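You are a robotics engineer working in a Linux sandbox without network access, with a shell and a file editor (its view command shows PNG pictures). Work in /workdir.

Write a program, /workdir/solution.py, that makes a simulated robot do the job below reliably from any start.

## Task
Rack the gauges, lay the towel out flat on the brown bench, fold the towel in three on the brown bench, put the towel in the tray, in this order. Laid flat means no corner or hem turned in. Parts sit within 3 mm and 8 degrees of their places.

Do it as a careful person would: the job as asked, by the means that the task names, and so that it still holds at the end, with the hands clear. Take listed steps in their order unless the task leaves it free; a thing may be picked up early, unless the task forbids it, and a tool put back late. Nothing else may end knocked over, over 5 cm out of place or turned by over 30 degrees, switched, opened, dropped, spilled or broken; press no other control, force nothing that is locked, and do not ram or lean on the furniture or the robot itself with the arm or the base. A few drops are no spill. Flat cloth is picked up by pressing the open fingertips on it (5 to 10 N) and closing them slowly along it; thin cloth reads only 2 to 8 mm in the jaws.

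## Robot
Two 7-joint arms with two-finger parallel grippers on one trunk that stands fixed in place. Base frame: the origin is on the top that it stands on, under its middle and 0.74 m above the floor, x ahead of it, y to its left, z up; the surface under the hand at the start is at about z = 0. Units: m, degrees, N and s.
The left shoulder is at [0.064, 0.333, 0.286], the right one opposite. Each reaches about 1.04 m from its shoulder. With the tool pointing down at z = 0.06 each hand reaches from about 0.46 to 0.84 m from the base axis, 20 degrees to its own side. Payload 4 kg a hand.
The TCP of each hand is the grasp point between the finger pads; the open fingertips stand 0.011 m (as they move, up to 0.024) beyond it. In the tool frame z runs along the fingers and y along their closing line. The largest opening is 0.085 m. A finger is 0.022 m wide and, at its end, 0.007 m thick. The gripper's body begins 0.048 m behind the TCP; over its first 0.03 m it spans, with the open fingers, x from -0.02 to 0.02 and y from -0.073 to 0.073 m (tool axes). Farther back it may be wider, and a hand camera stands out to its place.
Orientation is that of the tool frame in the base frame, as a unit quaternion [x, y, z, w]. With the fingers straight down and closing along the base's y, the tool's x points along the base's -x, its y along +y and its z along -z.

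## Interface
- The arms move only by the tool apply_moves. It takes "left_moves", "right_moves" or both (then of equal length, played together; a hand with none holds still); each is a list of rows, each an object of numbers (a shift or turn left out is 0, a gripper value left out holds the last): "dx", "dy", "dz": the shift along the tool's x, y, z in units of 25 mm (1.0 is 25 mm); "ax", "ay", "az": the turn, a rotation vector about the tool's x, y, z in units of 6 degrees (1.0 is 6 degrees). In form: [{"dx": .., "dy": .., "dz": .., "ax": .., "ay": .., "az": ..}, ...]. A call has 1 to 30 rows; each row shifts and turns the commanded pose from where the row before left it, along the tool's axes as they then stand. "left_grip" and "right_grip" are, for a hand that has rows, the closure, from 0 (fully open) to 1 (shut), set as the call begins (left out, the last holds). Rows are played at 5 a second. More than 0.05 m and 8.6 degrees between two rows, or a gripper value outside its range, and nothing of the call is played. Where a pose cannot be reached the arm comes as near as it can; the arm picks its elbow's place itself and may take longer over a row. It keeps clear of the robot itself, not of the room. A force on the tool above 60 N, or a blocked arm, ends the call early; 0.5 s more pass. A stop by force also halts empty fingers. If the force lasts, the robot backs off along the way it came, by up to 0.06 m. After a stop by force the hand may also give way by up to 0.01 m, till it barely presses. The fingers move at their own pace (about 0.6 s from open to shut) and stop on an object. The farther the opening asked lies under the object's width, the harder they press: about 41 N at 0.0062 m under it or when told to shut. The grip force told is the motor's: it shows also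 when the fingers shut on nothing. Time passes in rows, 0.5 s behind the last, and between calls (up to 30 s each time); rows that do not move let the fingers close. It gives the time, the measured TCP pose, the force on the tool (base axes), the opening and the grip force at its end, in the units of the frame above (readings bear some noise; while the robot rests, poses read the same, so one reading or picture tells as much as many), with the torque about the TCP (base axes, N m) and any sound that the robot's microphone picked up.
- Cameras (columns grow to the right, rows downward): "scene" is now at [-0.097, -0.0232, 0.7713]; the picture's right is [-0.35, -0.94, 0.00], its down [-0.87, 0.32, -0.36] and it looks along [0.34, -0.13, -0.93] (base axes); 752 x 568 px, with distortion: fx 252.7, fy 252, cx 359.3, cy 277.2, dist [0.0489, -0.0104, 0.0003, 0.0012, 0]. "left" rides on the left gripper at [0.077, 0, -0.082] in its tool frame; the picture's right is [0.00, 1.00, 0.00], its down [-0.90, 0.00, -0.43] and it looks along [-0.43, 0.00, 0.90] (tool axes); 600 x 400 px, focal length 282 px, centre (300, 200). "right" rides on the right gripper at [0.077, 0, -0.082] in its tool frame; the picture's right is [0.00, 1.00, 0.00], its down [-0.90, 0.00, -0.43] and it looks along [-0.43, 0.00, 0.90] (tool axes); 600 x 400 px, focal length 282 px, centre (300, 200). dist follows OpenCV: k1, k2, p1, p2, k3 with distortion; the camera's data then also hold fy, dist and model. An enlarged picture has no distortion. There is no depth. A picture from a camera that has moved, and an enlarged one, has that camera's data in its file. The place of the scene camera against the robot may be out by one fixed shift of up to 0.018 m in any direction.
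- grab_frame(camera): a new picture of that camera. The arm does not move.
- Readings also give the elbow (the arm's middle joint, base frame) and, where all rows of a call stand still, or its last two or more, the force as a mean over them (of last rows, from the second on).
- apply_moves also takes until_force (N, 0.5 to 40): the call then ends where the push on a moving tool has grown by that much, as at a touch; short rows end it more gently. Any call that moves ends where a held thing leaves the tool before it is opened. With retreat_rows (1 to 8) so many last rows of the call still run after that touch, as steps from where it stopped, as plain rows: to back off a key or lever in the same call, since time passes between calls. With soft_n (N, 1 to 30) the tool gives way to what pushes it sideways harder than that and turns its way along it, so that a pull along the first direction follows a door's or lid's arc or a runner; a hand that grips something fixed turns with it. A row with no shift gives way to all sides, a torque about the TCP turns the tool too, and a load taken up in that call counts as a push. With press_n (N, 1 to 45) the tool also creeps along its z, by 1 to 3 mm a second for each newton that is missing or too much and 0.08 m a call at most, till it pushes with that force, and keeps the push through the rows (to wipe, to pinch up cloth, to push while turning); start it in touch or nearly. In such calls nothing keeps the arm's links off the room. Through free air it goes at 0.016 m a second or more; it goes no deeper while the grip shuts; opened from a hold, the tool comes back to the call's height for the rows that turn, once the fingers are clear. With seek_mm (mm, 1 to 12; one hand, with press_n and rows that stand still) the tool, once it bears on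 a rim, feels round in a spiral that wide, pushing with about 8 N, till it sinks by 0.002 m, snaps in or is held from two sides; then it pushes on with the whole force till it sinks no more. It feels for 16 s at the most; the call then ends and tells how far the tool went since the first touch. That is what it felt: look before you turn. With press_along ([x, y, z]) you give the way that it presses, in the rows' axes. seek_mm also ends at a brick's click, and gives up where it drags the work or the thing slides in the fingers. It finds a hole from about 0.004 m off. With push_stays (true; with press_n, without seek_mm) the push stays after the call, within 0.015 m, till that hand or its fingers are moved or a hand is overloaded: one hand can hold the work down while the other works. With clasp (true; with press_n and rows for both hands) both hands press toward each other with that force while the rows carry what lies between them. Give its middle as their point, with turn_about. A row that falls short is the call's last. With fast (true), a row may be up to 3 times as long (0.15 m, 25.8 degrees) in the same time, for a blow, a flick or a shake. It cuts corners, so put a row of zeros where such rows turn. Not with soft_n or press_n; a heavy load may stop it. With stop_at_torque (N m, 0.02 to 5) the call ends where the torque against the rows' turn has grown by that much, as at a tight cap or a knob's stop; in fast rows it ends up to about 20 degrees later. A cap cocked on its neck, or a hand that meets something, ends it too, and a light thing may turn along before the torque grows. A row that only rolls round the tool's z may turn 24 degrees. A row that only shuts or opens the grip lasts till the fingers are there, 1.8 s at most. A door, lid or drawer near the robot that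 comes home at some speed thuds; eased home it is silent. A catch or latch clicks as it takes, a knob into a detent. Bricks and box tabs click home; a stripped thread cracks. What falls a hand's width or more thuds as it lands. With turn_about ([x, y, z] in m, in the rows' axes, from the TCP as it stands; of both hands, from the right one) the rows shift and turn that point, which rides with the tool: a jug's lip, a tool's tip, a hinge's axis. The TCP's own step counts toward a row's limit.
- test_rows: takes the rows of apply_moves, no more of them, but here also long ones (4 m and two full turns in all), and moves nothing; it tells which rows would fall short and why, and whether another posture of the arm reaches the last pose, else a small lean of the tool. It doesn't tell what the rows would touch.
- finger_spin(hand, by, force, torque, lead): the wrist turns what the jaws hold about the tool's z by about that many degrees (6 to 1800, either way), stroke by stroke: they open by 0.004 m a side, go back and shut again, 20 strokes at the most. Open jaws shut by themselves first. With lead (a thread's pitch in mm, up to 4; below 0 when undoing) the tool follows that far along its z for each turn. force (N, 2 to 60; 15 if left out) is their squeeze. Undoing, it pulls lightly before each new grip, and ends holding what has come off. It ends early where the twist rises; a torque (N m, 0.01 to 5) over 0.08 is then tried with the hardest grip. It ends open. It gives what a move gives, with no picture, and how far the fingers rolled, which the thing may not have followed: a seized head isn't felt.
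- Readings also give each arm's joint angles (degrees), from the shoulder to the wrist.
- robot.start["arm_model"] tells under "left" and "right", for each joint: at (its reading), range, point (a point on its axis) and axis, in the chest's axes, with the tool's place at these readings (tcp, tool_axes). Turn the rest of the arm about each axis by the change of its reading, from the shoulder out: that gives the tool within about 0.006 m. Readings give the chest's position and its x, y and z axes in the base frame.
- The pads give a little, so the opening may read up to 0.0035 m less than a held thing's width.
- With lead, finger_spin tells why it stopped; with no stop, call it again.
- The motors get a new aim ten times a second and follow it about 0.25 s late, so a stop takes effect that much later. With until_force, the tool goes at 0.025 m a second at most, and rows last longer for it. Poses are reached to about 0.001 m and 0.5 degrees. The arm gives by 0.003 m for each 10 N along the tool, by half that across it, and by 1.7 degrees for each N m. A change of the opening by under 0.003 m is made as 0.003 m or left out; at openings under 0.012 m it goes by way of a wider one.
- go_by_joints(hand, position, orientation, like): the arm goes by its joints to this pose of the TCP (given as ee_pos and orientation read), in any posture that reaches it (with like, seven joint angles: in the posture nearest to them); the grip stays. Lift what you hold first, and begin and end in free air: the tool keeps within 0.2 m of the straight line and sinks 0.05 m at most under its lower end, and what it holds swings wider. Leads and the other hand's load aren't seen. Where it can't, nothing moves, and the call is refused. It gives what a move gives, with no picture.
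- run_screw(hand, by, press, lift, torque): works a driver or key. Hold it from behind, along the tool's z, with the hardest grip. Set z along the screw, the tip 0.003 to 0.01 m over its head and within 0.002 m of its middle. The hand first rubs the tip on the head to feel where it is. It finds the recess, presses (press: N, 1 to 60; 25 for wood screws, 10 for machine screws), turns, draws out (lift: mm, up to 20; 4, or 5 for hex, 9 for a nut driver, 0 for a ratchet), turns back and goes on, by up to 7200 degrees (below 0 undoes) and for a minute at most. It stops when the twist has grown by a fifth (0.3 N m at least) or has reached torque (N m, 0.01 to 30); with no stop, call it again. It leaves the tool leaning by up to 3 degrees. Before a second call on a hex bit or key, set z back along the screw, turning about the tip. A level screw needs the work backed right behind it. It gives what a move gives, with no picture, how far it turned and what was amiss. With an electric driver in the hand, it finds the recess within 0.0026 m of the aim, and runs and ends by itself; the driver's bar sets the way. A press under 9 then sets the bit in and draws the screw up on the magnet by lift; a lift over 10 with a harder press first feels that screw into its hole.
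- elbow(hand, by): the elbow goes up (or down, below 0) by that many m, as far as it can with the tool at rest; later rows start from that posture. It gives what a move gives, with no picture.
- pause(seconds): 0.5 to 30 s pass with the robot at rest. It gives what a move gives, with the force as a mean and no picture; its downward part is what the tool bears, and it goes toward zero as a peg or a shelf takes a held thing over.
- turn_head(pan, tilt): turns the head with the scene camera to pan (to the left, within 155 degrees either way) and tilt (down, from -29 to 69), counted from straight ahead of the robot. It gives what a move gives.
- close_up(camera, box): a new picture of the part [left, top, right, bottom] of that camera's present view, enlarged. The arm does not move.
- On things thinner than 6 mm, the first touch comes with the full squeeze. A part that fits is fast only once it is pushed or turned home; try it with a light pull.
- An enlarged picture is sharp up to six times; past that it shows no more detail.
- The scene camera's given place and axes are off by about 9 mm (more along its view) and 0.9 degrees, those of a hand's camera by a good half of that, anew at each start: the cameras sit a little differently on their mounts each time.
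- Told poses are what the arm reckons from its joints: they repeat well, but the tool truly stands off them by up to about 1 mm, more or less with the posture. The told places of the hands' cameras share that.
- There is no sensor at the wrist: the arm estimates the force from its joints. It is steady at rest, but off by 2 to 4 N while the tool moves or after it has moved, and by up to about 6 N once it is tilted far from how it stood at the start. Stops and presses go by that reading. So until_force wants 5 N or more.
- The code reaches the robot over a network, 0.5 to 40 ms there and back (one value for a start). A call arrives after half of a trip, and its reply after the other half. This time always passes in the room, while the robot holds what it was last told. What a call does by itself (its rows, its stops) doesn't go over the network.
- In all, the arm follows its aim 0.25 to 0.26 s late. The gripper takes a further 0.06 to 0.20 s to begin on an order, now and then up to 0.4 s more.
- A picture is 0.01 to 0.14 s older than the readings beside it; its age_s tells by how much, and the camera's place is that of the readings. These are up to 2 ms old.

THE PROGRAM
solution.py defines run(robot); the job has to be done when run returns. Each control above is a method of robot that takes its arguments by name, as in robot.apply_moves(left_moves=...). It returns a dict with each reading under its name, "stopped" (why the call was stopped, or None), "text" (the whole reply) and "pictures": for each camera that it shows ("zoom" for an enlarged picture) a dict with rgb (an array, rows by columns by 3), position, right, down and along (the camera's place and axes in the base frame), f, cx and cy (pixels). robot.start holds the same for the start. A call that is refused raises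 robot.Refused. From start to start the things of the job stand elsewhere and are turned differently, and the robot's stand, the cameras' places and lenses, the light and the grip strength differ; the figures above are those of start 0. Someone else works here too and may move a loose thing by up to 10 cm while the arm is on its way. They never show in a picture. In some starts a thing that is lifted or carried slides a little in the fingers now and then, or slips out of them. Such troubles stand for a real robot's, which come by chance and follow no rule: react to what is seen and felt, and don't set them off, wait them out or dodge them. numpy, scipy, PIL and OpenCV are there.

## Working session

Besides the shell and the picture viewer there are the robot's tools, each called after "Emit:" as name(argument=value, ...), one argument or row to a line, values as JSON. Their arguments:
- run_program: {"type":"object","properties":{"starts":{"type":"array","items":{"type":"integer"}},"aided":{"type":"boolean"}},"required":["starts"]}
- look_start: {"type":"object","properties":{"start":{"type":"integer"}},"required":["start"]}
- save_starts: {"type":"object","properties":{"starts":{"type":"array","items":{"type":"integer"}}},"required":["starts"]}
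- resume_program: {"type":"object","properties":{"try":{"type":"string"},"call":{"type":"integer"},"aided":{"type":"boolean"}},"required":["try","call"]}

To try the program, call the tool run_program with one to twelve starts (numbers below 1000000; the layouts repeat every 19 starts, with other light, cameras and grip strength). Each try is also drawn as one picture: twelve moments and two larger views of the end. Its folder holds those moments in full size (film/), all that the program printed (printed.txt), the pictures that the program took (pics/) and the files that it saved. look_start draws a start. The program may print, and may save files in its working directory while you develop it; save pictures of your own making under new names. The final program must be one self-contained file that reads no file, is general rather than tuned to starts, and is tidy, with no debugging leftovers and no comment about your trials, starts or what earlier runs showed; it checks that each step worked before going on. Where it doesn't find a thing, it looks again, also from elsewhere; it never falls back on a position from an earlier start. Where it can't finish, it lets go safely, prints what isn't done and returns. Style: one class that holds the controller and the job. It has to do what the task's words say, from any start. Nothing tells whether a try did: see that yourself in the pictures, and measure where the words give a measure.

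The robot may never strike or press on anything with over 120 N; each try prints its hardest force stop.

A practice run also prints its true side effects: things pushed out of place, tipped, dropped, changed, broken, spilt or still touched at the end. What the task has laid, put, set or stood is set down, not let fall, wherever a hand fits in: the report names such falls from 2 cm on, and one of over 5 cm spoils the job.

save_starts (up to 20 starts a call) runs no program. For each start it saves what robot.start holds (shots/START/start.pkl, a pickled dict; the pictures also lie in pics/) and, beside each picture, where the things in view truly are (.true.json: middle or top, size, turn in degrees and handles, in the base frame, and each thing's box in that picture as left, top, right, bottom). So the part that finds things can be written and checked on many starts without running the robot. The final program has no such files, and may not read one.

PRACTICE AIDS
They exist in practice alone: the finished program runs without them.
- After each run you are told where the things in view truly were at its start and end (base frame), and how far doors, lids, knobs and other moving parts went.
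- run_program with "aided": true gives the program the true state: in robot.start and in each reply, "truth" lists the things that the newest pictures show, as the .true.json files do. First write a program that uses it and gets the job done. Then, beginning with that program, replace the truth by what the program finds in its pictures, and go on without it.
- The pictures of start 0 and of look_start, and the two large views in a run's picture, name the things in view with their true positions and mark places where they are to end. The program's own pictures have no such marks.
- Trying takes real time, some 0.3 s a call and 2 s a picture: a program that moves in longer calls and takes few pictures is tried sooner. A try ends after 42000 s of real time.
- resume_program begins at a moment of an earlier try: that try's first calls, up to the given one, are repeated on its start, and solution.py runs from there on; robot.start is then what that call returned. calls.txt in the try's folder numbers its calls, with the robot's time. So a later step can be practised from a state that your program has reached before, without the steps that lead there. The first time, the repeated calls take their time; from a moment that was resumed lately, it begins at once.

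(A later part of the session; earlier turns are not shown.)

```bash
cd /workdir && cat src/60_towel_sight.py src/70_towel_plan.py
```

```text
    # ------------------------------------------------------------------ seeing the towel

    def towel_shape(self, views, centre, reach=0.45, z=0.003):
        """The towel's outline (anticlockwise, a point each millimetre) as the views show it on a level, or None."""
        for view in views:
            yellow, value = self.colour(view, "yellow"), view.hsv[..., 2]
            nearby = cv2.GaussianBlur(yellow * value, (0, 0), 12) / (cv2.GaussianBlur(yellow, (0, 0), 12) + 1e-4)
            view.colours["stripe"] = self.colour(view, "steel") * (value > 0.88 * nearby)
        grid = self.grid_around(centre, reach, 0.001)
        places = self.cells(np.ones(grid.shape), grid).reshape(*grid.shape, 2)
        off_rack = self.outside(self.rack, places) > 0.015
        yellow = self.mosaic(views, "yellow", z, grid)
        between = self.morph(yellow > 0.5, cv2.MORPH_CLOSE, 16)
        white = self.mosaic(views, "stripe", z, grid) * (between | (self.outside(self.bench, places) < -0.004) & off_rack)
        cloth = np.maximum(yellow, self.mosaic(views, "pale", z, grid) * off_rack) + white
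        near = cv2.distanceTransform(np.uint8(~self.morph(yellow > 0.6, cv2.MORPH_OPEN, 3)), cv2.DIST_L2, 3) < 22
        parts = self.patches(self.morph(self.morph((cloth > 0.55) & near, cv2.MORPH_CLOSE, 2), cv2.MORPH_OPEN, 1), 1000)
        if not parts:
            return None
        rim = max(cv2.findContours(np.uint8(parts[0].T), cv2.RETR_EXTERNAL, cv2.CHAIN_APPROX_NONE)[0], key=len)[::-1, 0]
        smooth = ndimage.gaussian_filter1d(rim.astype(float), 1.2, axis=0, mode="wrap")
        lengths = np.cumsum(np.linalg.norm(smooth - np.roll(smooth, 1, 0), axis=1))
        line = np.array([np.interp(np.arange(lengths[-1]), lengths, column, period=lengths[-1]) for column in smooth.T]).T
        outline = grid.origin + line * grid.cell
        inward = self.unit(self.bearing(np.roll(line, -3, 0) - np.roll(line, 3, 0)) + np.pi / 2)
        seen = np.max([self.sample(view, view.free, self.at(outline - 0.005 * inward, z)) for view in views], 0)
        return Record(outline=outline, inward=inward, seen=seen > 0, box=self.box_around(outline), grid=grid, white=white, z=z,
                      area=cv2.contourArea(np.float32(outline)), cells=places[::10, ::10][parts[0][::10, ::10]])

    @staticmethod
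    def on_stripe(shape, points):
        return ndimage.map_coordinates(shape.white, np.moveaxis((points - shape.grid.origin) / shape.grid.cell, -1, 0), order=1) > 0.45

    def find_corners(self, shape):
        """The towel's own corners in its outline, the surest first, each with the directions of its two hems.

        They are sharp right angles, and a white stripe meets the long hem at a known distance from them."""
        line, white = shape.outline, self.on_stripe(shape, shape.outline + 0.005 * shape.inward)
        ends = [(np.roll(line, -side * 7, 0), np.roll(line, -side * 32, 0)) for side in (1, -1)]
        hems = np.array([self.bearing(far - near) for near, far in ends])
        angle = (hems[1] - hems[0]) % (2 * np.pi)
        offsets = np.array([((near - line) * self.unit(hem + np.pi / 2)).sum(1) for (near, _), hem in zip(ends, hems)])
        scores = np.exp(-((angle - np.pi / 2) / (28 * DEG)) ** 2 - (offsets ** 2).sum(0) / 0.004 ** 2)
        corners = []
        for index in np.flatnonzero((scores == ndimage.maximum_filter1d(scores, 61, mode="wrap")) & (scores > 0.15)):
            sides = (index + np.outer((1, -1), np.arange(120))) % len(line)
            stripes = 0.001 * np.c_[white[sides], [True, True]].argmax(1)
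            marked = np.abs(stripes[:, None] - STRIPES).min(1) < 0.009
            trust = 0.1 if stripes.min() < STRIPES[0] - 0.025 else 1.0 if marked.any() else 0.45
            if shape.seen[sides[:, :25]].all():
                tip = line[index] + np.linalg.solve(self.unit(hems[:, index] + np.pi / 2), offsets[:, index])
                corners.append(Record(tip=tip, hems=hems[:, index], score=scores[index] * trust,
                                      long=marked.argmax() if marked.sum() == 1 else None))
        return sorted(corners, key=lambda corner: -corner.score)

    def straight_edges(self, shape):
        """The long straight stretches of an outline, each as its points."""
        line = shape.outline
        bends = np.sort([np.linalg.norm(line - bend, axis=1).argmin() for bend in cv2.approxPolyDP(np.float32(line), 0.002, True)])
        spans = []
        for first, last in permutations(bends, 2):
            points = line[np.arange(first, first + (last - first) % len(line) + 1) % len(line)]
            chord = points[-1] - points[0]
            offsets = (points - points[0]) @ self.unit(self.bearing(chord) + np.pi / 2)
            length = np.linalg.norm(chord)
            if length > 0.2 and np.abs(offsets).max() < 0.005 + 0.02 * length and np.abs(offsets[[20, -21]]).max() < 0.007:
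                spans.append((first, points))
        return [points for first, points in spans
                if not any(other is not points and (first - start) % len(line) + len(points) <= len(other) for start, other in spans)]

    def judge_edge(self, shape, points):
        """How doubtful it is that a straight edge is a whole hem, and that hem's length.

        The stripes meet a long hem squarely and run alongside a short one."""
        length, angle = np.linalg.norm(points[-1] - points[0]), self.bearing(points[-1] - points[0])
        slants, depths = np.arange(-45, 46, 3) * DEG, np.array([0.007, 0.03, 0.055])
        across = self.unit(angle + np.pi / 2 + slants) / np.cos(slants)[:, None]
        crossing = self.on_stripe(shape, points[:, None, None] + depths[:, None, None] * across).all(1).sum(0)
        slant = np.average(slants, weights=crossing ** 4) if crossing.max() > 6 else np.pi
        depths = STRIPES[0] + np.arange(0, 0.04, 0.004)
        alongside = self.on_stripe(shape, points[40:-40, None] + depths[:, None] * self.unit(angle + np.pi / 2)).mean(0).max()
        missing = np.abs(1 - length / TOWEL_SIZE)
        return min((min(3.0, (slant / (9 * DEG)) ** 2) + max(8 * missing[0], 1.8 * (missing[0] > 0.06)), TOWEL_SIZE[0]),
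                   (0.3 + 5 * (1 - alongside) + 12 * missing[1] + 5 * (crossing.max() > 6), TOWEL_SIZE[1]))

    def extent(self, shape, angle):
        """The box whose sides fit an outline best, with its length near this angle, and how far its corners are from that."""
        angle = shape.box.angle + np.round((angle - shape.box.angle) / (np.pi / 2)) * np.pi / 2
        sides = np.round((self.bearing(shape.inward) - angle) / (np.pi / 2)) % 4
        local = (shape.outline - shape.box.centre) @ self.turn(2, angle)[:2, :2]
        lines = []
        for side in range(4):
            points = local[sides == side]
            slope, offset = np.polyfit(points[:, 1 - side % 2], points[:, side % 2], 1)
            lines.append([1, -slope, offset] if side % 2 == 0 else [-slope, 1, offset])
        pairs = np.array([[lines[a], lines[b]] for a, b in ((2, 1), (2, 3), (0, 3), (0, 1))])
        corners = shape.box.centre + np.linalg.solve(pairs[..., :2], pairs[..., 2:])[..., 0] @ self.turn(2, angle)[:2, :2].T
        length, width = corners[[0, 1]] - corners[[3, 2]], corners[[1, 2]] - corners[[0, 3]]
        return Record(centre=corners.mean(0), angle=self.bearing(length.sum(0)), tips=corners,
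                      size=np.linalg.norm([length.mean(0), width.mean(0)], axis=1),
                      skew=np.linalg.norm(length[0] - length[1]),
                      gap=np.linalg.norm(shape.outline - corners[:, None], axis=-1).min(1).max())

    def view_from_above(self, target, rank=0):
        """A picture of a place by the hand that is best placed for it (rank 0) or by the other."""
        hand = sorted(HANDS, key=lambda hand: abs(np.linalg.norm(target - self.shoulder[hand][:2]) - 0.4))[rank]
        self.rise(HANDS)
        self.rest([OTHER[hand]]) or self.rest(HANDS)
        self.travel({hand: self.viewpoint(hand, target, 0.5)}, OPENING)
        return self.picture(hand)

    def find_towel(self, z=0.003):
        """The towel's outline, looking again from elsewhere while it is out of sight or partly hidden."""
        views, shape = [], None
        for attempt in range(5):
            if attempt > 1 and not shape or not len(self.heap):
                self.survey()
                self.require(len(self.heap), "the towel isn't in sight")
            target = self.heap.mean(0)
            if shape:
                target = (target + shape.outline[~shape.seen].mean(0)) / 2
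            views = views * bool(shape) + [self.view_from_above(target, attempt // 2 % 2 if shape else attempt % 2)]
            if shape := self.towel_shape(views, self.heap.mean(0), z=z):
                self.heap = shape.cells
                if (~shape.seen).sum() < 10:
                    break
        self.require(shape, "the towel isn't in sight")
        self.note("towel", shape.box.centre, round(shape.box.angle / DEG), shape.box.size, round(shape.area / TOWEL_SIZE.prod(), 3), len(views))
        return shape

    def is_flat(self, shape, skew):
        """Whether the outline has the towel's full size and all four of its corners, and is no more askew than this."""
        if shape.area < 0.95 * TOWEL_SIZE.prod():
            return False
        box = self.extent(shape, shape.box.angle)
        self.note("flat?", box.size, box.skew, box.gap, self.free_space(shape.outline).min())
        return (box.gap < 0.012 and box.skew < skew and (box.size > TOWEL_SIZE - 0.013).all()
                and self.free_space(shape.outline).min() > -0.005)

    # ------------------------------------------------------------------ planning moves with the towel

    def plan_hand(self, hand, grip, other):
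        """The cheapest attitudes of a hand along a grip's way: the cost, the turn chosen and the poses.

        A grip has the fingertips' points, a direction in the cloth at each of them, and the costs of the
        turns by which the closing line may differ from that direction. Where the cloth is turned over, a slant
        would twist it, and the grip has the shares by which the hand squares up."""
        turns = np.array(list(grip.turns))
        tilt, side = LEANS.T
        closing = grip.angles[:, None] + turns - np.outer(getattr(grip, "squaring", 0), self.wrap(2 * turns) / 2)
        rotations = self.attitude(closing[..., None] + np.pi / 2, tilt) @ self.turn(0, side)
        positions = grip.points[:, None, None] - TIP * rotations[..., 2]
        positions[..., 2] += 0.02 * np.abs(np.sin(side)) + 0.011 * np.abs(np.sin(tilt))
        if grip.held:
            positions[0], rotations[0] = self.aim[hand]
        other = tuple(np.reshape(part, (-1, 1, 1) + shape) for part, shape in zip(other, ((3,), (3, 3))))
        obstacles = self.obstacles()
        cost = self.strain(hand, positions, rotations, 0.02, obstacles, other)
        if grip.points[0, 2] < 0.1:
            cost[0] = (self.strain(hand, positions[0], rotations[0], 0.036, obstacles, (other[0][0], other[1][0]))
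                       + 0.5 * self.strain(hand, self.hover(positions[0]), rotations[0], 0.036, obstacles,
                                           (self.hover(other[0][0]), other[1][0])) + 50 * (side != 0) + 4 * tilt ** 4)
        cost += 0.4 * (tilt ** 2 + side ** 2)
        cost[0] += np.array(list(grip.turns.values()))[:, None]
        cost[0] *= not grip.held
        cost[-1] += (side / (14 * DEG)) ** 6 + 4 * tilt ** 4
        joints, total, choices = self.posture(hand, positions, rotations), cost[0], []
        for key in range(1, len(cost)):
            change = np.abs(joints[key][:, :, None] - joints[key - 1][:, None]).max(-1)
            options = total[:, None] + 0.25 * change ** 2 + 50 * (change > 1.9)
            choices.append(options.argmin(-1))
            total = options.min(-1) + cost[key]
        turn, lean = np.unravel_index(total.argmin(), total.shape)
        leans = [lean]
        for choice in choices[::-1]:
            leans.insert(0, choice[turn, leans[0]])
        chosen = np.arange(len(cost)), turn, leans
        return Record(cost=total.min(), turn=turns[turn], poses=(positions[chosen], rotations[chosen]), grip=grip)

    def plan_grips(self, grips, orders=None, limit=50):
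        """The cost and the hands' plans for one grip or two, for the best way of sharing them out."""
        best = np.inf, None
        for hands in orders or permutations(HANDS, len(grips)):
            shares = dict(zip(hands, grips))
            if any(np.linalg.norm(grip.points - self.shoulder[hand], axis=1).max() > 0.98 for hand, grip in shares.items()):
                continue
            poses = {hand: self.rest_pose(hand) for hand in HANDS}
            for hand, grip in shares.items():
                outward = self.bearing(self.shoulder[hand] - grip.points)
                poses[hand] = grip.points + TIP * UP, self.attitude(outward + np.pi, 15 * DEG)
            plans = {}
            for hand in (hands + hands[:-1]):
                plans[hand] = self.plan_hand(hand, shares[hand], poses[OTHER[hand]])
                poses[hand] = plans[hand].poses
            cost = sum(plan.cost for plan in plans.values())
            if cost < min(best[0], limit) and self.passable(plans):
                best = cost, plans
        return best

    def passable(self, plans):
        """Whether the arms keep within their limits and clear of the robot between the keys of their plans too."""
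        poses = {hand: self.rest_pose(hand) for hand in HANDS}
        for hand, plan in plans.items():
            keys = np.arange(len(plan.poses[0]))
            steps = np.linspace(0, keys[-1], 4 * keys[-1] + 1)[1:]
            poses[hand] = (np.array([np.interp(steps, keys, column) for column in plan.poses[0].T]).T,
                           Slerp(keys, Rotation.from_matrix(plan.poses[1]))(steps).as_matrix())
        return all(self.clearance(hand, *poses[hand], 0.02, poses[OTHER[hand]]).min() > 0.008
                   and self.slack(hand, *poses[hand]).min() > -DEG for hand in plans)

    def box_fits(self, centres, angles, size, taper=0.0, for_tray=False):
        """How much room is left round rectangles of this size on the bench, which may narrow toward the back."""
        strokes = self.rectangle(size, 0.0, count=10)
        strokes[..., 1] *= 1 - taper * (0.5 - strokes[..., 0] / size[0])
        outline = self.laid(strokes, np.c_[centres, angles]).reshape(len(centres), strokes.size // 3, 3)
        return np.minimum(self.free_space(outline, for_tray).min(1), self.free_space(centres, for_tray) - 0.3 * size.min())

    def places_for(self, size, taper=0.0):
        """Rectangles of this size that fit on the bench, the handiest first; their angles run over a full turn."""
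        centres = self.bench_places(6)
        centres = centres[(self.free_space(centres) > size.min() / 2) & (centres[:, 0] > 0.2) & (np.abs(centres[:, 1]) < 0.35)]
        angles = np.tile(self.bench.angle + HEADINGS[::2], len(centres))
        centres = np.repeat(centres, len(HEADINGS[::2]), 0)
        room = self.box_fits(centres, angles, size, taper)
        corners = self.laid(self.rectangle(size, 0.0, count=1), np.c_[centres, angles])[:, :2, :, :2]
        reach = np.array([np.linalg.norm(corners - self.shoulder[hand][:2], axis=-1) for hand in HANDS])
        cost = (40 * (np.maximum(0, np.abs(reach - 0.48) - 0.15) ** 2).sum((0, 2, 3))
                + 15 * np.maximum(0, 0.2 - corners[..., 0]).sum((1, 2)) + 60 * np.maximum(0, 0.03 - room))
        return [Record(centre=centres[index], angle=angles[index], size=size, cost=cost[index], room=room[index])
                for index in np.argsort(cost) if room[index] > 0.006]

    @staticmethod
    def end_turns(side):
        """The costs of the turns that the closing line may have from square across an edge, at its end on this side."""
        slants = {0: 0.0, 22: 1.0, -22: 2.0, 35: 2.0} if side else {0: 0.0}
        return {slant * side * DEG + flip: cost for slant, cost in slants.items() for flip in (0, np.pi)}

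    def fold_grips(self, box, reach):
        """The grips that take the hem at the back end of a box forward, so that it comes to lie reach farther on."""
        along, across = self.unit(box.angle), self.unit(box.angle + np.pi / 2)
        way = reach - PINCH - 2 * INSET
        arc = np.array([[0, 0], [0.15, 0.4], [0.6, 0.45], [1, 0.1]]) * way
        grips = []
        for side in (-1, 1):
            start = box.centre + (INSET - box.size[0] / 2) * along + side * (box.size[1] / 2 - INSET) * across
            grips.append(Record(points=self.at(start + arc[:, :1] * along, arc[:, 1] + 0.002), angles=np.full(4, box.angle),
                                turns=self.end_turns(side), squaring=[0, 0.1, 0.6, 1], held=False))
        return grips

    def plan_folds(self, box):
        """The cost of folding the towel in three where it lies as this box."""
        ends = [Record(**{**vars(box), "angle": box.angle + turn}) for turn in (0, np.pi)]
        first = self.plan_grips(self.fold_grips(ends[0], 2 * box.size[0] / 3))[0]
        return first + (self.plan_grips(self.fold_grips(ends[1], 2 * box.size[0] / 3))[0] if first < np.inf else 0)

    def find_homes(self, count=24):
        """Places where the towel can lie flat and be folded, the best first."""
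        homes = [box for box in self.places_for(TOWEL_SIZE) if 0 <= self.wrap(box.angle - self.bench.angle + 0.1) < np.pi]
        homes = [Record(**{**vars(box), "cost": self.plan_folds(box) + 100 * max(0, 0.025 - box.room)})
                 for box in self.spaced(homes, count)]
        return sorted([box for box in homes if box.cost < 30], key=lambda box: box.cost)

    def laying_way(self, box, side, apart=None):
        """The fingertips' points for laying the towel as a box, by its front corner on this side (0 for one hand)."""
        apart = apart or box.size[1] - 2 * INSET - 0.012
        hang = box.size[0] - INSET - PINCH / 2
        start = hang + box.run_up
        back, height = np.array([[start, min(hang + 0.07, 0.47)], [start, hang + 0.02], [hang - 0.02, hang - 0.03],
                                 [hang / 2, 0.45 * hang], [0.04, 0.02], [0, 0.005]]).T
        front = box.size[0] / 2 - INSET - PINCH / 2
        return self.at(box.centre + np.outer(front - back, self.unit(box.angle))
                       + side * apart / 2 * self.unit(box.angle + np.pi / 2), height)

    def laying_options(self, span):
        """The best boxes in which to lay the towel when it is held by corners this far apart, or by one (span 0).

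        Each comes with its cost and with the hands that take its sides."""
        span = min([0.0, *SPANS], key=lambda known: abs(known - span))
        if span not in self.layings:
            size = np.array([TOWEL_SIZE.prod() / span, span] if span else [0.47, 0.24])
            turns = {TOWEL_SIZE[1]: (0, np.pi), TOWEL_SIZE[0]: (np.pi / 2, -np.pi / 2)}.get(span, ())
            boxes = [Record(centre=home.centre, angle=home.angle + turn, size=size, cost=home.cost)
                     for home in self.homes[:10] for turn in turns]
            boxes += [Record(**{**vars(box), "cost": 10 * bool(turns) + box.cost})
                      for box in self.spaced(self.places_for(size, 0.6 * (span > TOWEL_SIZE[0])), 12 if turns else 24)]
            boxes = [Record(**{**vars(box), "run_up": run_up, "cost": box.cost + extra})
                     for box in boxes for run_up, extra in RUN_UPS.items()]
            options = []
            for box in boxes:
                alike = [option.cost for option in options if abs(self.wrap(option.box.angle - box.angle)) < 0.7]
                if box.cost > min([30] + alike):
                    continue
                grips = [Record(points=self.laying_way(box, side)[[0, 2, 3, 5]], angles=np.full(4, box.angle), held=False,
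                                turns={0.0: 0, np.pi: 0, np.pi / 2: 2, -np.pi / 2: 2}) for side in ((-1, 1) if span else (0,))]
                cost, plans = self.plan_grips(grips)
                start = np.linspace(grips[0].points[0], grips[-1].points[0], 9)
                crowded = np.mean([self.outside(thing, start) < 0.01 for thing in (self.rack, self.tray)])
                if plans:
                    options.append(Record(box=box, cost=cost + box.cost + 4 * crowded, hands=tuple(plans)))
            self.layings[span] = sorted(options, key=lambda option: option.cost)
        return self.layings[span]

    def spaced(self, boxes, count):
        """The first boxes that differ clearly from one another."""
        kept = []
        for box in boxes:
            if len(kept) < count and all(np.linalg.norm(box.centre - other.centre) > 0.03
                                         or abs(self.wrap(box.angle - other.angle)) > 0.1 for other in kept):
                kept.append(box)
        return kept

    def carrying_grips(self, holds, box, taut):
        """The grips that take one or two holds on the towel up, round to where it is laid as a box, and down.

        A hold has a point and the cloth's direction there: toward the other hold, or else into the cloth.
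        Holds with the cloth taut between them keep their distance."""
        first = np.array([hold.point for hold in holds])
        span = np.linalg.norm(first[-1] - first[0])
        if len(holds) == 2:
            sides, heading = (-1, 1), self.bearing(first[1] - first[0])
            swing = self.wrap(box.angle + np.pi / 2 - heading)
        else:
            sides, heading, swing = (0,), holds[0].angle, self.wrap(box.angle + np.pi - holds[0].angle)
        ways = [self.laying_way(box, side, span if taut else None) for side in sides]
        last, slack_span = np.array([way[0] for way in ways]), span if taut else max(span, 0.215)
        share = np.array([0, 0, 0.2, 0.6, 1])
        middle = first.mean(0) + share[:, None] * (last.mean(0) - first.mean(0))
        middle[1:, 2] = np.maximum(first[:, 2].max(), last[0, 2] * np.array([0.3, 0.9, 1, 1]))
        grips = []
        for hold, side, way in zip(holds, sides, ways):
            points = middle + side / 2 * self.at(np.interp(share, [0, 0.2], [span, slack_span])[:, None]
                                                 * self.unit(heading + share * swing), 0.0)
            points[0] = hold.point
            twist = self.wrap(heading + np.pi * (side > 0) - hold.angle)
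            angles = hold.angle + np.minimum(1, 2 * share) * twist + share * swing
            grips.append(Record(points=np.r_[points, way], angles=np.r_[angles, np.full(len(way), angles[-1])],
                                turns=hold.turns, held=hold.held, side=hold.side))
        return grips

    def plan_laying(self, holds, span, hands=None, taut=True, flip_cost=3):
        """The hands' plans for laying the towel down from these holds, which certain hands may have already.

        A hem that is laid with its other face up tends to stay turned in, and this costs extra."""
        candidates = []
        for option, order in product(self.laying_options(span), permutations(range(len(holds)))):
            if not (hands and len(hands) == 2 and option.hands != tuple(hands[index] for index in order)):
                grips = self.carrying_grips([holds[index] for index in order], option.box, taut)
                extra = option.box.cost + flip_cost * sum(grip.side == side for grip, side in zip(grips, (-1, 1)))
                swing = abs(grips[0].angles[-1] - grips[0].angles[0]) * bool(span)
                candidates.append((option.cost - option.box.cost + extra + swing, extra, option, grips))
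        best, limit = None, 50
        for estimate, extra, option, grips in sorted(candidates, key=lambda candidate: candidate[0])[:10]:
            if estimate < limit - 2:
                cost, plans = self.plan_grips(grips, [hands if hands and len(hands) == 1 else option.hands])
                if cost + extra < limit:
                    best, limit = Record(plans=plans, box=option.box, cost=cost + extra), cost + extra
        self.note("laying", round(span, 3), best and (list(best.plans), best.box.centre, round(self.wrap(best.box.angle) / DEG), best.box.run_up, [plan.grip.side for plan in best.plans.values()]), round(limit, 1))
        return best
```

```bash
cd /workdir && head -250 src/80_towel.py
```

```text
    # ------------------------------------------------------------------ moving the tray

    def find_tray(self):
        """Look where the tray is now."""
        if self.tray:
            views = [self.view_from_above(self.tray.centre)]
            self.tray = self.find_level(views, "blue", TRAY_SIZE, TRAY_HEIGHT, self.tray_outline())
            self.note("tray at", self.tray)
        if not self.tray:
            self.survey()
        self.require(self.tray, "the tray isn't in sight")

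    def tray_room(self, centres):
        """How much room the tray would have at these places, also from the towel where that lies outside it."""
        cloth = self.heap[self.outside(self.tray, self.heap) > 0.01][::2]
        return np.minimum(self.box_fits(centres, np.full(len(centres), self.tray.angle), TRAY_SIZE, for_tray=True),
                          self.outside(self.tray, cloth + self.tray.centre - centres[:, None]).min(1, initial=1) - 0.01)

    def plan_sliding(self, goal):
        """The cheapest way to slide the tray to a goal, straight or round one corner, and the hand's pose on its rim."""
        start, share = self.tray.centre, np.linspace(0, 1, 7)[:, None, None]
        detours = np.array(list(product(np.linspace(-0.12, 0.12, 13), repeat=2)))
        vias = (start + goal) / 2 + detours
        ways = np.r_[start + share * (vias - start), vias + share * (goal - vias)]
        room = self.tray_room(ways.reshape(-1, 2)).reshape(ways.shape[:2])
        lack = np.maximum(0, min(0.012, room[0, 0], room[-1, 0]) - 0.002 - room.min(0))
        way = ways[[0, 3, 6, 10, 13], (np.linalg.norm(detours, axis=1) + 100 * lack).argmin()]
        offsets, legs = self.at(way - start, 0.0), np.diff(way, axis=0) / np.linalg.norm(goal - start)
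        outline = self.rectangle(TRAY_SIZE - 0.003, TRAY_HEIGHT + 0.007, 0.05, 6)
        rim = self.laid(outline, np.array([[*start, self.tray.angle]]))[0]
        points = rim.mean(1)[:, None, None]
        tilts = np.array([0, -15, 15, -30, 30]) * DEG
        rotations = self.attitude(self.bearing(rim[:, 1] - rim[:, 0])[:, None, None] + np.array([[0], [np.pi]]), tilts)
        positions = points + 0.012 * (-UP - rotations[..., 2])
        arms = points[..., :2] - start
        base = 2000 * lack.min() + tilts ** 2 + (10 * np.abs(arms @ (legs[:, ::-1] * [1, -1]).T) - 2 * arms @ legs.T).sum(-1)
        plans = []
        for hand in HANDS:
            cost = base + 0.6 * sum(self.grip_cost(hand, self.tray, positions + offset, rotations, RIM_GRIP) for offset in offsets)
            best = np.unravel_index(cost.argmin(), cost.shape)
            plans.append(Record(cost=cost[best], hand=hand, position=positions[best], rotation=rotations[best], offsets=offsets))
        return min(plans, key=lambda plan: plan.cost)

    def drag_tray(self, plan):
        """Take the tray by its rim, if a look shows it still in its place, and slide it as planned."""
        hand, position, rotation, place = plan.hand, plan.position, plan.rotation, [*self.tray.centre, self.tray.angle]
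        if not self.reach({hand: (self.hover(position), rotation)}, RIM_GRIP):
            return
        fit, score = self.fit_outline([self.picture(hand)], lambda trials: self.laid(self.tray_outline(), trials),
                                      place, [0.004, 0.004, 0.015], 0.003)
        self.note("tray", fit - place, round(score, 2), round(self.tray.score, 2))
        if np.linalg.norm(fit[:2] - place[:2]) > 0.01:
            return
        self.follow({hand: [(position + 0.035 * UP, rotation)]})
        if self.follow({hand: [(position, rotation)]}, until_force=8):
            self.hold([hand], opening=0.0)
            self.note("rim", self.width(hand), self.force(hand))
            if 0.001 < self.width(hand) < 0.008:
                if self.tray_home is None:
                    self.tray_home = self.tray.centre
                self.follow({hand: [(position + offset + 0.001 * UP, rotation) for offset in plan.offsets]}, step=0.02)
                moved = (self.aim[hand][0] - position)[:2]
                self.heap = self.heap + moved * (self.outside(self.tray, self.heap) < 0)[:, None]
                self.tray.centre = self.tray.centre + moved
            self.note("slid", self.width(hand), self.force(hand))
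            self.hold([hand], opening=RIM_GRIP)

    def slide_tray(self, goal):
        """Slide the tray until its centre is at goal. Tells whether it is."""
        for _ in range(5):
            if np.linalg.norm(goal - self.tray.centre) < 0.012:
                break
            plan = self.plan_sliding(goal)
            self.note("slide", plan.hand, plan.offsets[[2, 4], :2], round(plan.cost, 1), plan.position)
            if plan.cost < 30:
                self.drag_tray(plan)
            self.find_tray()
        return np.linalg.norm(goal - self.tray.centre) < 0.03

    def move_tray(self, cost_of, spacing):
        """Slide the tray to where a cost, reckoned with the tray there, is least. Tells whether there is such a place."""
        tray, options = self.tray, []
        centres = tray.centre + spacing * np.array(list(product(range(-11, 12), repeat=2)))
        centres = centres[np.linalg.norm(centres - tray.centre, axis=1) < 0.33]
        for centre in [tray.centre, *centres[self.tray_room(centres) > 0.012]]:
            self.tray, way = Record(**{**vars(tray), "centre": centre}), np.linalg.norm(centre - tray.centre)
            jut = max(0, self.outside(self.bench, self.corners(self.tray)).max())
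            options.append((cost_of() + (way > 0) * (2 + 4 * way + 30 * jut), centre))
        self.tray = tray
        self.note("tray options", len(options), [(round(cost, 1), centre) for cost, centre in sorted(options, key=lambda option: option[0])[:3]])
        for cost, centre in sorted(options, key=lambda option: option[0])[:12]:
            if cost < 40 and (centre is tray.centre or self.plan_sliding(centre).cost < 15):
                return self.slide_tray(centre)
        return False

    def make_room(self):
        """Find where the towel can be laid and folded; if the tray leaves no room for that, slide it aside."""
        self.homes, self.layings = self.find_homes(), {}
        if not self.homes or self.homes[0].cost > 3.8:
            self.find_tray()
            self.move_tray(lambda: min([box.cost for box in self.places_for(TOWEL_SIZE + [0.06, 0.0])], default=np.inf), 0.04)
            self.homes = self.find_homes()
        self.require(self.homes, "there is no room to lay the towel flat")

    # ------------------------------------------------------------------ handling the towel

    def holds_cloth(self, hand):
        return 0.0012 < self.width(hand) < 0.035

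    def fingertips(self, hand):
        return self.aim[hand][0] + TIP * self.aim[hand][1][:, 2]

    def raise_elbows(self, hands):
        """Bring up an elbow that has sunk sideways."""
        for hand in hands:
            if np.linalg.norm(self.placed(hand, self.posture(hand, *self.pose(hand)))[2] - self.state[hand + "_elbow"]) > 0.08:
                self.call("elbow", hand=hand, by=0.15)
                self.note("raised", hand, self.state[hand + "_joint angles"])

    def follow_plans(self, plans, first, last=None, **options):
        """Move the hands through some keys of their plans. Tells whether they got to the end."""
        self.raise_elbows(plans)
        return self.follow({hand: list(zip(*plan.poses))[first:last] for hand, plan in plans.items()}, **options)

    def let_go(self, hands):
        """Open the fingers and lift them clear."""
        self.hold(hands, 2, opening=PINCH + 0.008)
        self.shift(hands, 0.04 * UP, step=0.02)
        self.rise(hands)

    def sight_pinch(self, hand, plan, shape):
        """Correct a plan by a look at the towel's outline under the hand. Tells whether it still lies as it did."""
        view, point = self.picture(hand), plan.grip.points[0]
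        now = self.towel_shape([view], point, 0.17, shape.z)
        distances = np.linalg.norm(shape.outline - point[:2], axis=1)
        old = shape.outline[(distances < distances.min() + 0.04) & shape.seen]
        old = old[self.sample(view, self.morph(view.free, cv2.MORPH_ERODE, 12).astype(np.uint8), self.at(old, shape.z)) > 0]
        if not now or len(old) < 20:
            return bool(now)
        offset = np.zeros(2)
        for _ in range(25):
            gaps = now.outline - (old + offset)[:, None]
            gaps = gaps[np.arange(len(old)), np.linalg.norm(gaps, axis=-1).argmin(1)]
            offset += gaps.mean(0)
        misfit = np.linalg.norm(gaps, axis=1).mean()
        self.note("sight", hand, offset, round(misfit, 4), len(old))
        if misfit < 0.002:
            plan.poses[0][:, :2] += np.outer(np.linspace(1, 0, len(plan.poses[0])), offset)
        return misfit < 0.006 and np.linalg.norm(offset) < 0.03

    def pinch(self, plans, shape, opening=PINCH):
        """Pinch the towel where the hands' plans begin. Tells whether all hands hold it."""
        hands = list(plans)
        if not self.reach({hand: (self.hover(plan.poses[0][0]), plan.poses[1][0]) for hand, plan in plans.items()}, opening):
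            return False
        if not all(self.sight_pinch(hand, plan, shape) for hand, plan in plans.items()):
            return False
        self.follow({hand: [(plan.poses[0][0] + 0.03 * UP, plan.poses[1][0])] for hand, plan in plans.items()}, step=0.04)
        for hand, plan in plans.items():
            self.follow({hand: [(plan.poses[0][0] - 0.012 * UP, plan.poses[1][0])]}, until_force=5)
        self.note("touch", [(self.pose(hand)[0] - plan.poses[0][0], self.force(hand)) for hand, plan in plans.items()])
        self.hold(hands, 4, opening=0.0, press_n=7)
        self.shift(hands, 0.012 * UP, step=0.012, opening=0.0)
        self.note("pinched", [(self.width(hand), self.state[hand + "_grasp_force"]) for hand in hands])
        if all(map(self.holds_cloth, hands)):
            return True
        self.shift(hands, -0.009 * UP)
        self.let_go(hands)
        return False

    def plan_stretch(self, ways, reach):
        """Where to take two hands so that each can go its way by up to reach: their shift, and how far they can then go."""
        shifts = self.at(list(product(np.linspace(-0.24, 0.24, 13), repeat=2)), 0.0)
        shares, steps = np.minimum(1, np.arange(1, 11) / 4), np.maximum(0, np.arange(-3, 7) / 6) * reach
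        poses = {hand: (self.aim[hand][0] + shares[:, None] * shifts[:, None] + steps[:, None] * way, self.aim[hand][1])
                 for hand, way in ways.items()}
        cost = sum(self.strain(hand, *poses[hand], 0.02, self.obstacles(), poses[OTHER[hand]]) for hand in ways).cumsum(1)
        best = (np.minimum(cost, 50).sum(1) + 30 * np.linalg.norm(shifts, axis=1)).argmin()
        return shifts[best], steps[cost[best] < 50].max(initial=0)

    def stretch(self, hands):
        """Draw two hands apart until the towel is taut between them. Gives the distance of their fingertips."""
        self.raise_elbows(hands)
        first, second = map(self.fingertips, hands)
        span = np.linalg.norm(second - first)
        ways = dict(zip(hands, np.outer((-1, 1), (second - first) / span)))
        shift, reach = self.plan_stretch(ways, (0.5 - span) / 2)
        self.note("stretch", shift, round(span + 2 * reach, 3))
        if shift.any():
            self.shift(hands, shift, step=0.04)
        self.follow({hand: [(self.aim[hand][0] + reach * way, self.aim[hand][1])] for hand, way in ways.items()},
                    step=0.0048, until_force=8)
        self.note("taut", [self.force(hand) for hand in hands], self.state["stopped"])
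        self.follow({hand: [(self.aim[hand][0] - 0.004 * way, self.aim[hand][1])] for hand, way in ways.items()})
        return np.linalg.norm(self.fingertips(hands[1]) - self.fingertips(hands[0]))

    def present_holds(self, plans):
        points = [self.fingertips(hand) for hand in plans]
        for (hand, plan), point, other in zip(plans.items(), points, points[::-1]):
            closing = self.bearing(self.aim[hand][1][:, 1])
            angle = self.bearing(other - point) if len(plans) == 2 else closing
            yield Record(point=point, angle=angle, turns={closing - angle: 0}, held=True, side=plan.grip.side * (len(plans) - 1))

    def put_down(self, hands):
        """Lower what these hands hold to the nearest free part of the bench, if it is still in the air, and let go."""
        holding = [hand for hand in hands if self.holds_cloth(hand)]
        tips = np.array([self.fingertips(hand) for hand in holding or hands])
        if holding and (height := tips[:, 2].min()) > 0.05:
            places = self.bench_places(10)
            ways = places - tips.mean(0)[:2]
            way = ways[(np.linalg.norm(ways, axis=1) - 3 * np.minimum(self.free_space(places), 0.15)).argmin()]
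            self.shift(holding, self.at(way, 0.0))
            self.shift(holding, min(0, 0.1 - height) * UP)
            self.shift(holding, (0.02 - min(height, 0.1)) * UP, until_force=8)
        self.last_holds = np.array([self.fingertips(hand)[:2] for hand in hands])
        self.let_go(hands)

    def lay_down(self, laying, first):
        """Lay the held towel down as planned, drawing it out behind the hands, and let go.

        If one of two hands loses it, or they can't go on together, one hand lays it down alone."""
        plans, hands = laying.plans, list(laying.plans)
        if len(hands) == 2:
            span = np.linalg.norm(self.fingertips(hands[1]) - self.fingertips(hands[0]))
            apart = np.diff([plan.poses[0] + TIP * plan.poses[1][..., 2] for plan in plans.values()], axis=0)[0] * [1, 1, 0]
            for plan, side in zip(plans.values(), (1, -1)):
                plan.poses[0][:] += side * apart * (1 - span / np.linalg.norm(apart, axis=1, keepdims=True)) / 2
        self.heap = self.corners(laying.box)
        for keys in ((first, 6), (6, None)):
            done = self.follow_plans(plans, *keys, step=0.035)
            holding = [hand for hand in hands if self.holds_cloth(hand)]
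            self.note("laid", [(self.width(hand), self.force(hand)) for hand in hands], [self.aim[hand][0] for hand in hands])
            if not done or holding != hands:
                break
        if len(hands) == 2 and holding and self.fingertips(holding[0])[2] > 0.1:
            hand = max(holding, key=lambda hand: self.slack(hand, *self.aim[hand]))
            self.note("alone", hand)
            self.hold([OTHER[hand]], 2, opening=PINCH)
            self.rest([OTHER[hand]], OPENING)
            hands = [hand]
            if alone := self.plan_laying(list(self.present_holds({hand: plans[hand]})), 0.0, hands):
                return self.lay_down(alone, 2)
        self.put_down(hands)

    def hem_hold(self, tip, angle, side):
        """A hold by the end of a hem, which runs from there at this angle with the cloth to one side (1 is left)."""
        slant = side * 22 * DEG
        turns = {np.pi / 2: 0, np.pi / 2 + slant: 0.5, np.pi / 2 - slant: 1.5, 0.0: 2.5}
        point = tip + INSET * (self.unit(angle) + self.unit(angle + side * np.pi / 2))
```

```bash
cd /workdir && tail -n +251 src/80_towel.py; cat src/99_tail.py
```

```text
        return Record(point=self.at(point, 0.002), angle=angle, held=False, side=side,
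                      turns={turn + flip: cost for turn, cost in turns.items() for flip in (0, np.pi)})

    def corner_hold(self, corner, hem):
        return self.hem_hold(corner.tip, corner.hems[hem], 1 - 2 * hem)

    def spreading_choices(self, shape):
        """Ways to lift the towel for spreading it, the most promising first: by an edge, two corners, one or any point."""
        choices, corners = [], self.find_corners(shape)
        for points in self.straight_edges(shape):
            doubt, span = self.judge_edge(shape, points)
            usable = points[self.free_space(points + INSET * self.unit(self.bearing(points[-1] - points[0]) + np.pi / 2)) > 0.016]
            if len(usable) < 180:
                continue
            doubt, points, holds = doubt + 0.015 * (len(points) - len(usable)), usable, []
            for line, side in ((points, 1), (points[::-1], -1)):
                angle = self.bearing(line[70] - line[15])
                tip = line[15] + self.unit(angle) * ((line[0] - line[15]) @ self.unit(angle))
                tip = next((corner.tip for corner in corners if np.linalg.norm(corner.tip - tip) < 0.012), tip)
                holds.append(self.hem_hold(tip, angle, side))
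            choices.append(Record(doubt=doubt, span=span, holds=holds, taut=True))
        for pair in combinations(corners, 2):
            distance, heading = np.linalg.norm(pair[1].tip - pair[0].tip), self.bearing(pair[1].tip - pair[0].tip)
            errors = np.abs(self.wrap(np.array([pair[0].hems, pair[1].hems + np.pi]) - heading))
            span = min([known for known in SPANS if known > distance - 0.015], default=SPANS[-1])
            doubt = 2.4 + 0.4 * (errors.min(1) ** 2).sum() - 0.6 * np.log(pair[0].score * pair[1].score)
            choices.append(Record(doubt=doubt + 9 * (distance < 0.15) + (span == SPANS[-1]), span=span, taut=False,
                                  holds=list(map(self.corner_hold, pair, errors.argmin(1)))))
        for corner in corners:
            hold = self.corner_hold(corner, 0)
            hold.angle, hold.side = hold.angle + np.pi / 4, 0
            hold.turns = dict.fromkeys((np.arange(4) + 0.5) * np.pi / 2, 0)
            choices.append(Record(doubt=4.3 - np.log(corner.score), span=0.0, holds=[hold], taut=True))
        inner = shape.cells[np.linalg.norm(shape.cells[:, None] - shape.outline[::5], axis=-1).min(1) > 0.015]
        for point in self.random.permutation(inner)[:8]:
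            hold = Record(point=self.at(point, 0.002), angle=self.bearing(shape.box.centre - point), held=False, side=0,
                          turns=dict.fromkeys(np.arange(8) * np.pi / 4, 0))
            choices.append(Record(doubt=9 - 10 * np.linalg.norm(point - shape.box.centre), span=0.0, holds=[hold], taut=True))
        for choice in choices:
            points = np.array([hold.point for hold in choice.holds])
            again = np.linalg.norm(points[:, None, :2] - self.last_holds, axis=-1).min(1).max() < 0.05
            choice.doubt += 2 * again + self.in_vain.count((choice.span, choice.taut)) + 0.5 * self.random.random()
            choice.doubt += 20 * (self.outside(self.bench, points).max() > -0.014)
        return sorted([choice for choice in choices if choice.doubt < 20], key=lambda choice: choice.doubt)

    def spread_towel(self, shape):
        """Lift the towel by the best holds that the hands can take, and lay it down drawn out."""
        best, limit = None, np.inf
        for choice in self.spreading_choices(shape):
            if choice.doubt < limit - 0.5:
                self.note("choice", round(choice.doubt, 1), choice.span, choice.taut, [hold.point[:2] for hold in choice.holds])
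                laying = self.plan_laying(choice.holds, choice.span, taut=choice.taut, flip_cost=10 if choice.doubt < 2 else 3)
                if laying and choice.doubt + 0.2 * laying.cost < limit:
                    best, limit = (choice, laying), choice.doubt + 0.2 * laying.cost
        self.require(best, "no hand can take the towel where it lies")
        choice, laying = best
        self.note("chosen", round(choice.doubt, 1), choice.span, choice.taut, [(hand, round(plan.turn / DEG)) for hand, plan in laying.plans.items()])
        self.last_holds = np.r_[self.last_holds[-6:], [hold.point[:2] for hold in choice.holds]]
        if not self.pinch(laying.plans, shape):
            return
        self.in_vain.append((choice.span, choice.taut))
        hands = list(laying.plans)
        if choice.taut:
            return self.lay_down(laying, 1)
        self.follow_plans(laying.plans, 1, 5, step=0.04)
        span = self.stretch(hands) + 2 * INSET
        self.note("span", span)
        if stretched := self.plan_laying(list(self.present_holds(laying.plans)), span, hands):
            return self.lay_down(stretched, 2)
        self.follow_plans(laying.plans, 4, 5, step=0.04)
        self.lay_down(laying, 5)

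    def lay_flat(self):
        """Spread the towel until it lies flat where it can be folded. Gives its outline."""
        area = 0.0
        for attempt in range(24):
            shape = self.find_towel()
            if abs(shape.area - area) > 0.04 * TOWEL_SIZE.prod():
                area, self.in_vain = shape.area, []
            if self.is_flat(shape, min(0.022 + 0.002 * attempt, 0.04)) and self.plan_folds(self.extent(shape, shape.box.angle)) < 30:
                return shape
            self.spread_towel(shape)
        self.require(False, "the towel doesn't come to lie flat")

    def fold_end(self, shape, angle, reach):
        """Fold the towel's back end, as seen along this angle, forward by a share of its length. Gives its new outline."""
        for _ in range(3):
            box = self.extent(shape, angle)
            cost, plans = self.plan_grips(self.fold_grips(box, reach * box.size[0]))
            self.note("fold", box.size, round(cost, 1), plans and [(hand, round(plan.turn / DEG)) for hand, plan in plans.items()])
            pinched = plans and self.pinch(plans, shape)
            if pinched:
                self.follow_plans(plans, 1, step=0.025)
                self.note("carried", [self.width(hand) for hand in plans])
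                self.let_go(list(plans))
            shape, area = self.find_towel(0.008), shape.area
            if pinched or not plans or abs(shape.area / area - 1) > 0.04:
                break
        return shape

    def is_folded(self, shape, angle, thirds):
        """Whether the outline is a tidy rectangle, so many thirds of the towel long at this angle."""
        box = self.extent(shape, angle)
        self.note("folded?", thirds, box.size, box.skew, box.gap, round(shape.area / box.size.prod(), 3))
        return (np.abs(box.size - TOWEL_SIZE * [thirds / 3, 1]) < [0.028, 0.03]).all() and box.skew < 0.04 and box.gap < 0.03

    def fold_towel(self, shape):
        """Fold the flat towel in three, one end over the other.

        Gives the new outline and the direction in which the upper end points, or None for that if it went wrong."""
        angle = self.extent(shape, shape.box.angle).angle
        if self.unit(angle) @ (self.tray.centre - shape.box.centre) < 0:
            angle += np.pi
        shape = self.fold_end(shape, angle, FOLDS[0])
        if not self.is_folded(shape, angle, 2):
            return shape, None
        shape = self.fold_end(shape, angle + np.pi, FOLDS[1])
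        return shape, angle + np.pi if self.is_folded(shape, angle, 1) else None

    def plan_stowing(self, shape, angle, hands):
        """The cost and the plans for laying the folded towel in the tray, by so many hands on the side at this angle."""
        box, best = self.extent(shape, angle), (np.inf, None)
        front, hang = box.size[0] / 2 - BITE, box.size[0] - BITE
        back, height = np.array([[hang + 0.008, hang + 0.075], [hang + 0.008, hang + 0.012], [hang - 0.035, hang - 0.015],
                                 [0.4 * hang, 0.5 * hang], [0, 0.012]]).T
        lift = self.at(box.centre + np.outer([front, front - 0.3 * hang], self.unit(box.angle)), [0.002, height[0]])
        for swing in self.wrap(self.tray.angle - box.angle + (hands - 1) * np.pi / 2 + np.array([0, np.pi])):
            if hands == 1 or abs(swing) < 2:
                middles = np.r_[lift, self.at(self.tray.centre + np.outer(front - back, self.unit(box.angle + swing)), height)]
                angles = box.angle + swing * (np.arange(len(middles)) > 1)
                across = self.at((box.size[1] / 2 - BITE) * self.unit(angles + np.pi / 2), 0.0)
                grips = [Record(points=middles + side * across, angles=angles, turns=self.end_turns(-side), held=False)
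                         for side in ((-1, 1) if hands == 2 else (0,))]
                best = min(best, self.plan_grips(grips), key=lambda option: option[0])
        return best

    def stow_towel(self, shape, angle):
        """Lay the folded towel, whose upper end points at this angle, in the tray. Tells whether it lies tidily in it.

        Both hands take it where all three layers end, once the tray is slid into their reach; else one takes a short side."""
        self.find_tray()
        self.move_tray(lambda: self.plan_stowing(shape, angle, 2)[0], 0.03)
        for _ in range(4):
            options = [self.plan_stowing(shape, angle, 2)]
            if options[0][0] > 25:
                options = [self.plan_stowing(shape, angle + turn, 1) for turn in (np.pi / 2, -np.pi / 2)]
            cost, plans = min(options, key=lambda option: option[0])
            self.note("stow", round(cost, 1), plans and [(hand, round(plan.turn / DEG)) for hand, plan in plans.items()])
            if plans and self.pinch(plans, shape, WIDE_PINCH):
                self.follow_plans(plans, 1, 3, step=0.025)
                self.follow_plans(plans, 3, step=0.015)
                self.note("carried", [self.width(hand) for hand in plans])
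                self.heap = self.corners(self.tray)
                self.put_down(list(plans))
                return self.is_stowed()
            shape = self.find_towel(0.008)
            if not self.is_folded(shape, angle, 1):
                break
        return False

    def is_stowed(self):
        """Whether the towel lies inside the tray, still folded."""
        self.find_tray()
        shape = self.find_towel(0.012)
        self.note("stowed?", self.outside(self.tray, shape.outline).max(), shape.box.size, round(shape.area / TOWEL_SIZE.prod(), 3))
        return (self.outside(self.tray, shape.outline).max() < 0.003 and shape.area > 0.28 * TOWEL_SIZE.prod()
                and (np.abs(shape.box.size - [TOWEL_SIZE[1], TOWEL_SIZE[0] / 3]) < 0.05).all())

    # ------------------------------------------------------------------ the job

    def put_towel_away(self):
        """Lay the towel flat, fold it and put it in the tray, beginning anew if it comes undone."""
        for _ in range(4):
            self.make_room()
            shape = self.lay_flat()
            self.note("FLAT")
            shape, angle = self.fold_towel(shape)
            if angle is not None and self.stow_towel(shape, angle):
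                return
        self.require(False, "the towel doesn't stay folded")

    def check_rack(self):
        """Look at the rack once more, and put back any gauge that has left it."""
        view = self.view_from_above(self.rack.centre)
        for name in self.racked():
            gauge = self.fit_gauge([view], name, Record(base=self.hole(name), axis=UP), 0.003)
            self.note("racked?", name, gauge.base - self.hole(name), round(gauge.score, 2))
            in_sight = self.sample(view, view.free, gauge.base + np.linspace(0.02, 0.06, 5)[:, None] * UP).all()
            if in_sight and (gauge.score < 0.15 or np.linalg.norm(gauge.base - self.hole(name)) > 0.014):
                del self.gauges[name]
        self.rack_gauges()

    def return_tray(self):
        if self.tray_home is not None:
            self.require(self.slide_tray(self.tray_home), "the tray can't be slid back")

    def clear_hands(self):
        """Set down what a hand still holds, and take the hands away."""
        for hand in HANDS:
            if self.state[hand + "_grasp_force"] > 5:
                self.put_down([hand])
        self.rest(HANDS, OPENING)

    def attempt(self, step):
        """Do a step of the job. Tells whether it worked, and prints why if it didn't."""
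        try:
            step()
            return True
        except Exception as trouble:
            print(f"Stopped: {trouble!r}")
            self.note("ERROR", __import__("traceback").format_exc())
            return False

    def run(self):
        steps = {"find the bench": self.get_ready, "rack the gauges": self.rack_gauges,
                 "lay the towel flat, fold it and put it in the tray": self.put_towel_away, "check the rack": self.check_rack}
        while steps and self.attempt(next(iter(steps.values()))):
            del steps[next(iter(steps))]
        if self.bench:
            self.attempt(self.clear_hands)
            if not self.attempt(self.return_tray):
                steps["put the tray back"] = self.return_tray
            self.attempt(self.clear_hands)
        print("Not done: " + "; ".join(steps) if steps else "Done.")

def run(robot):
    Job(robot).run()
```

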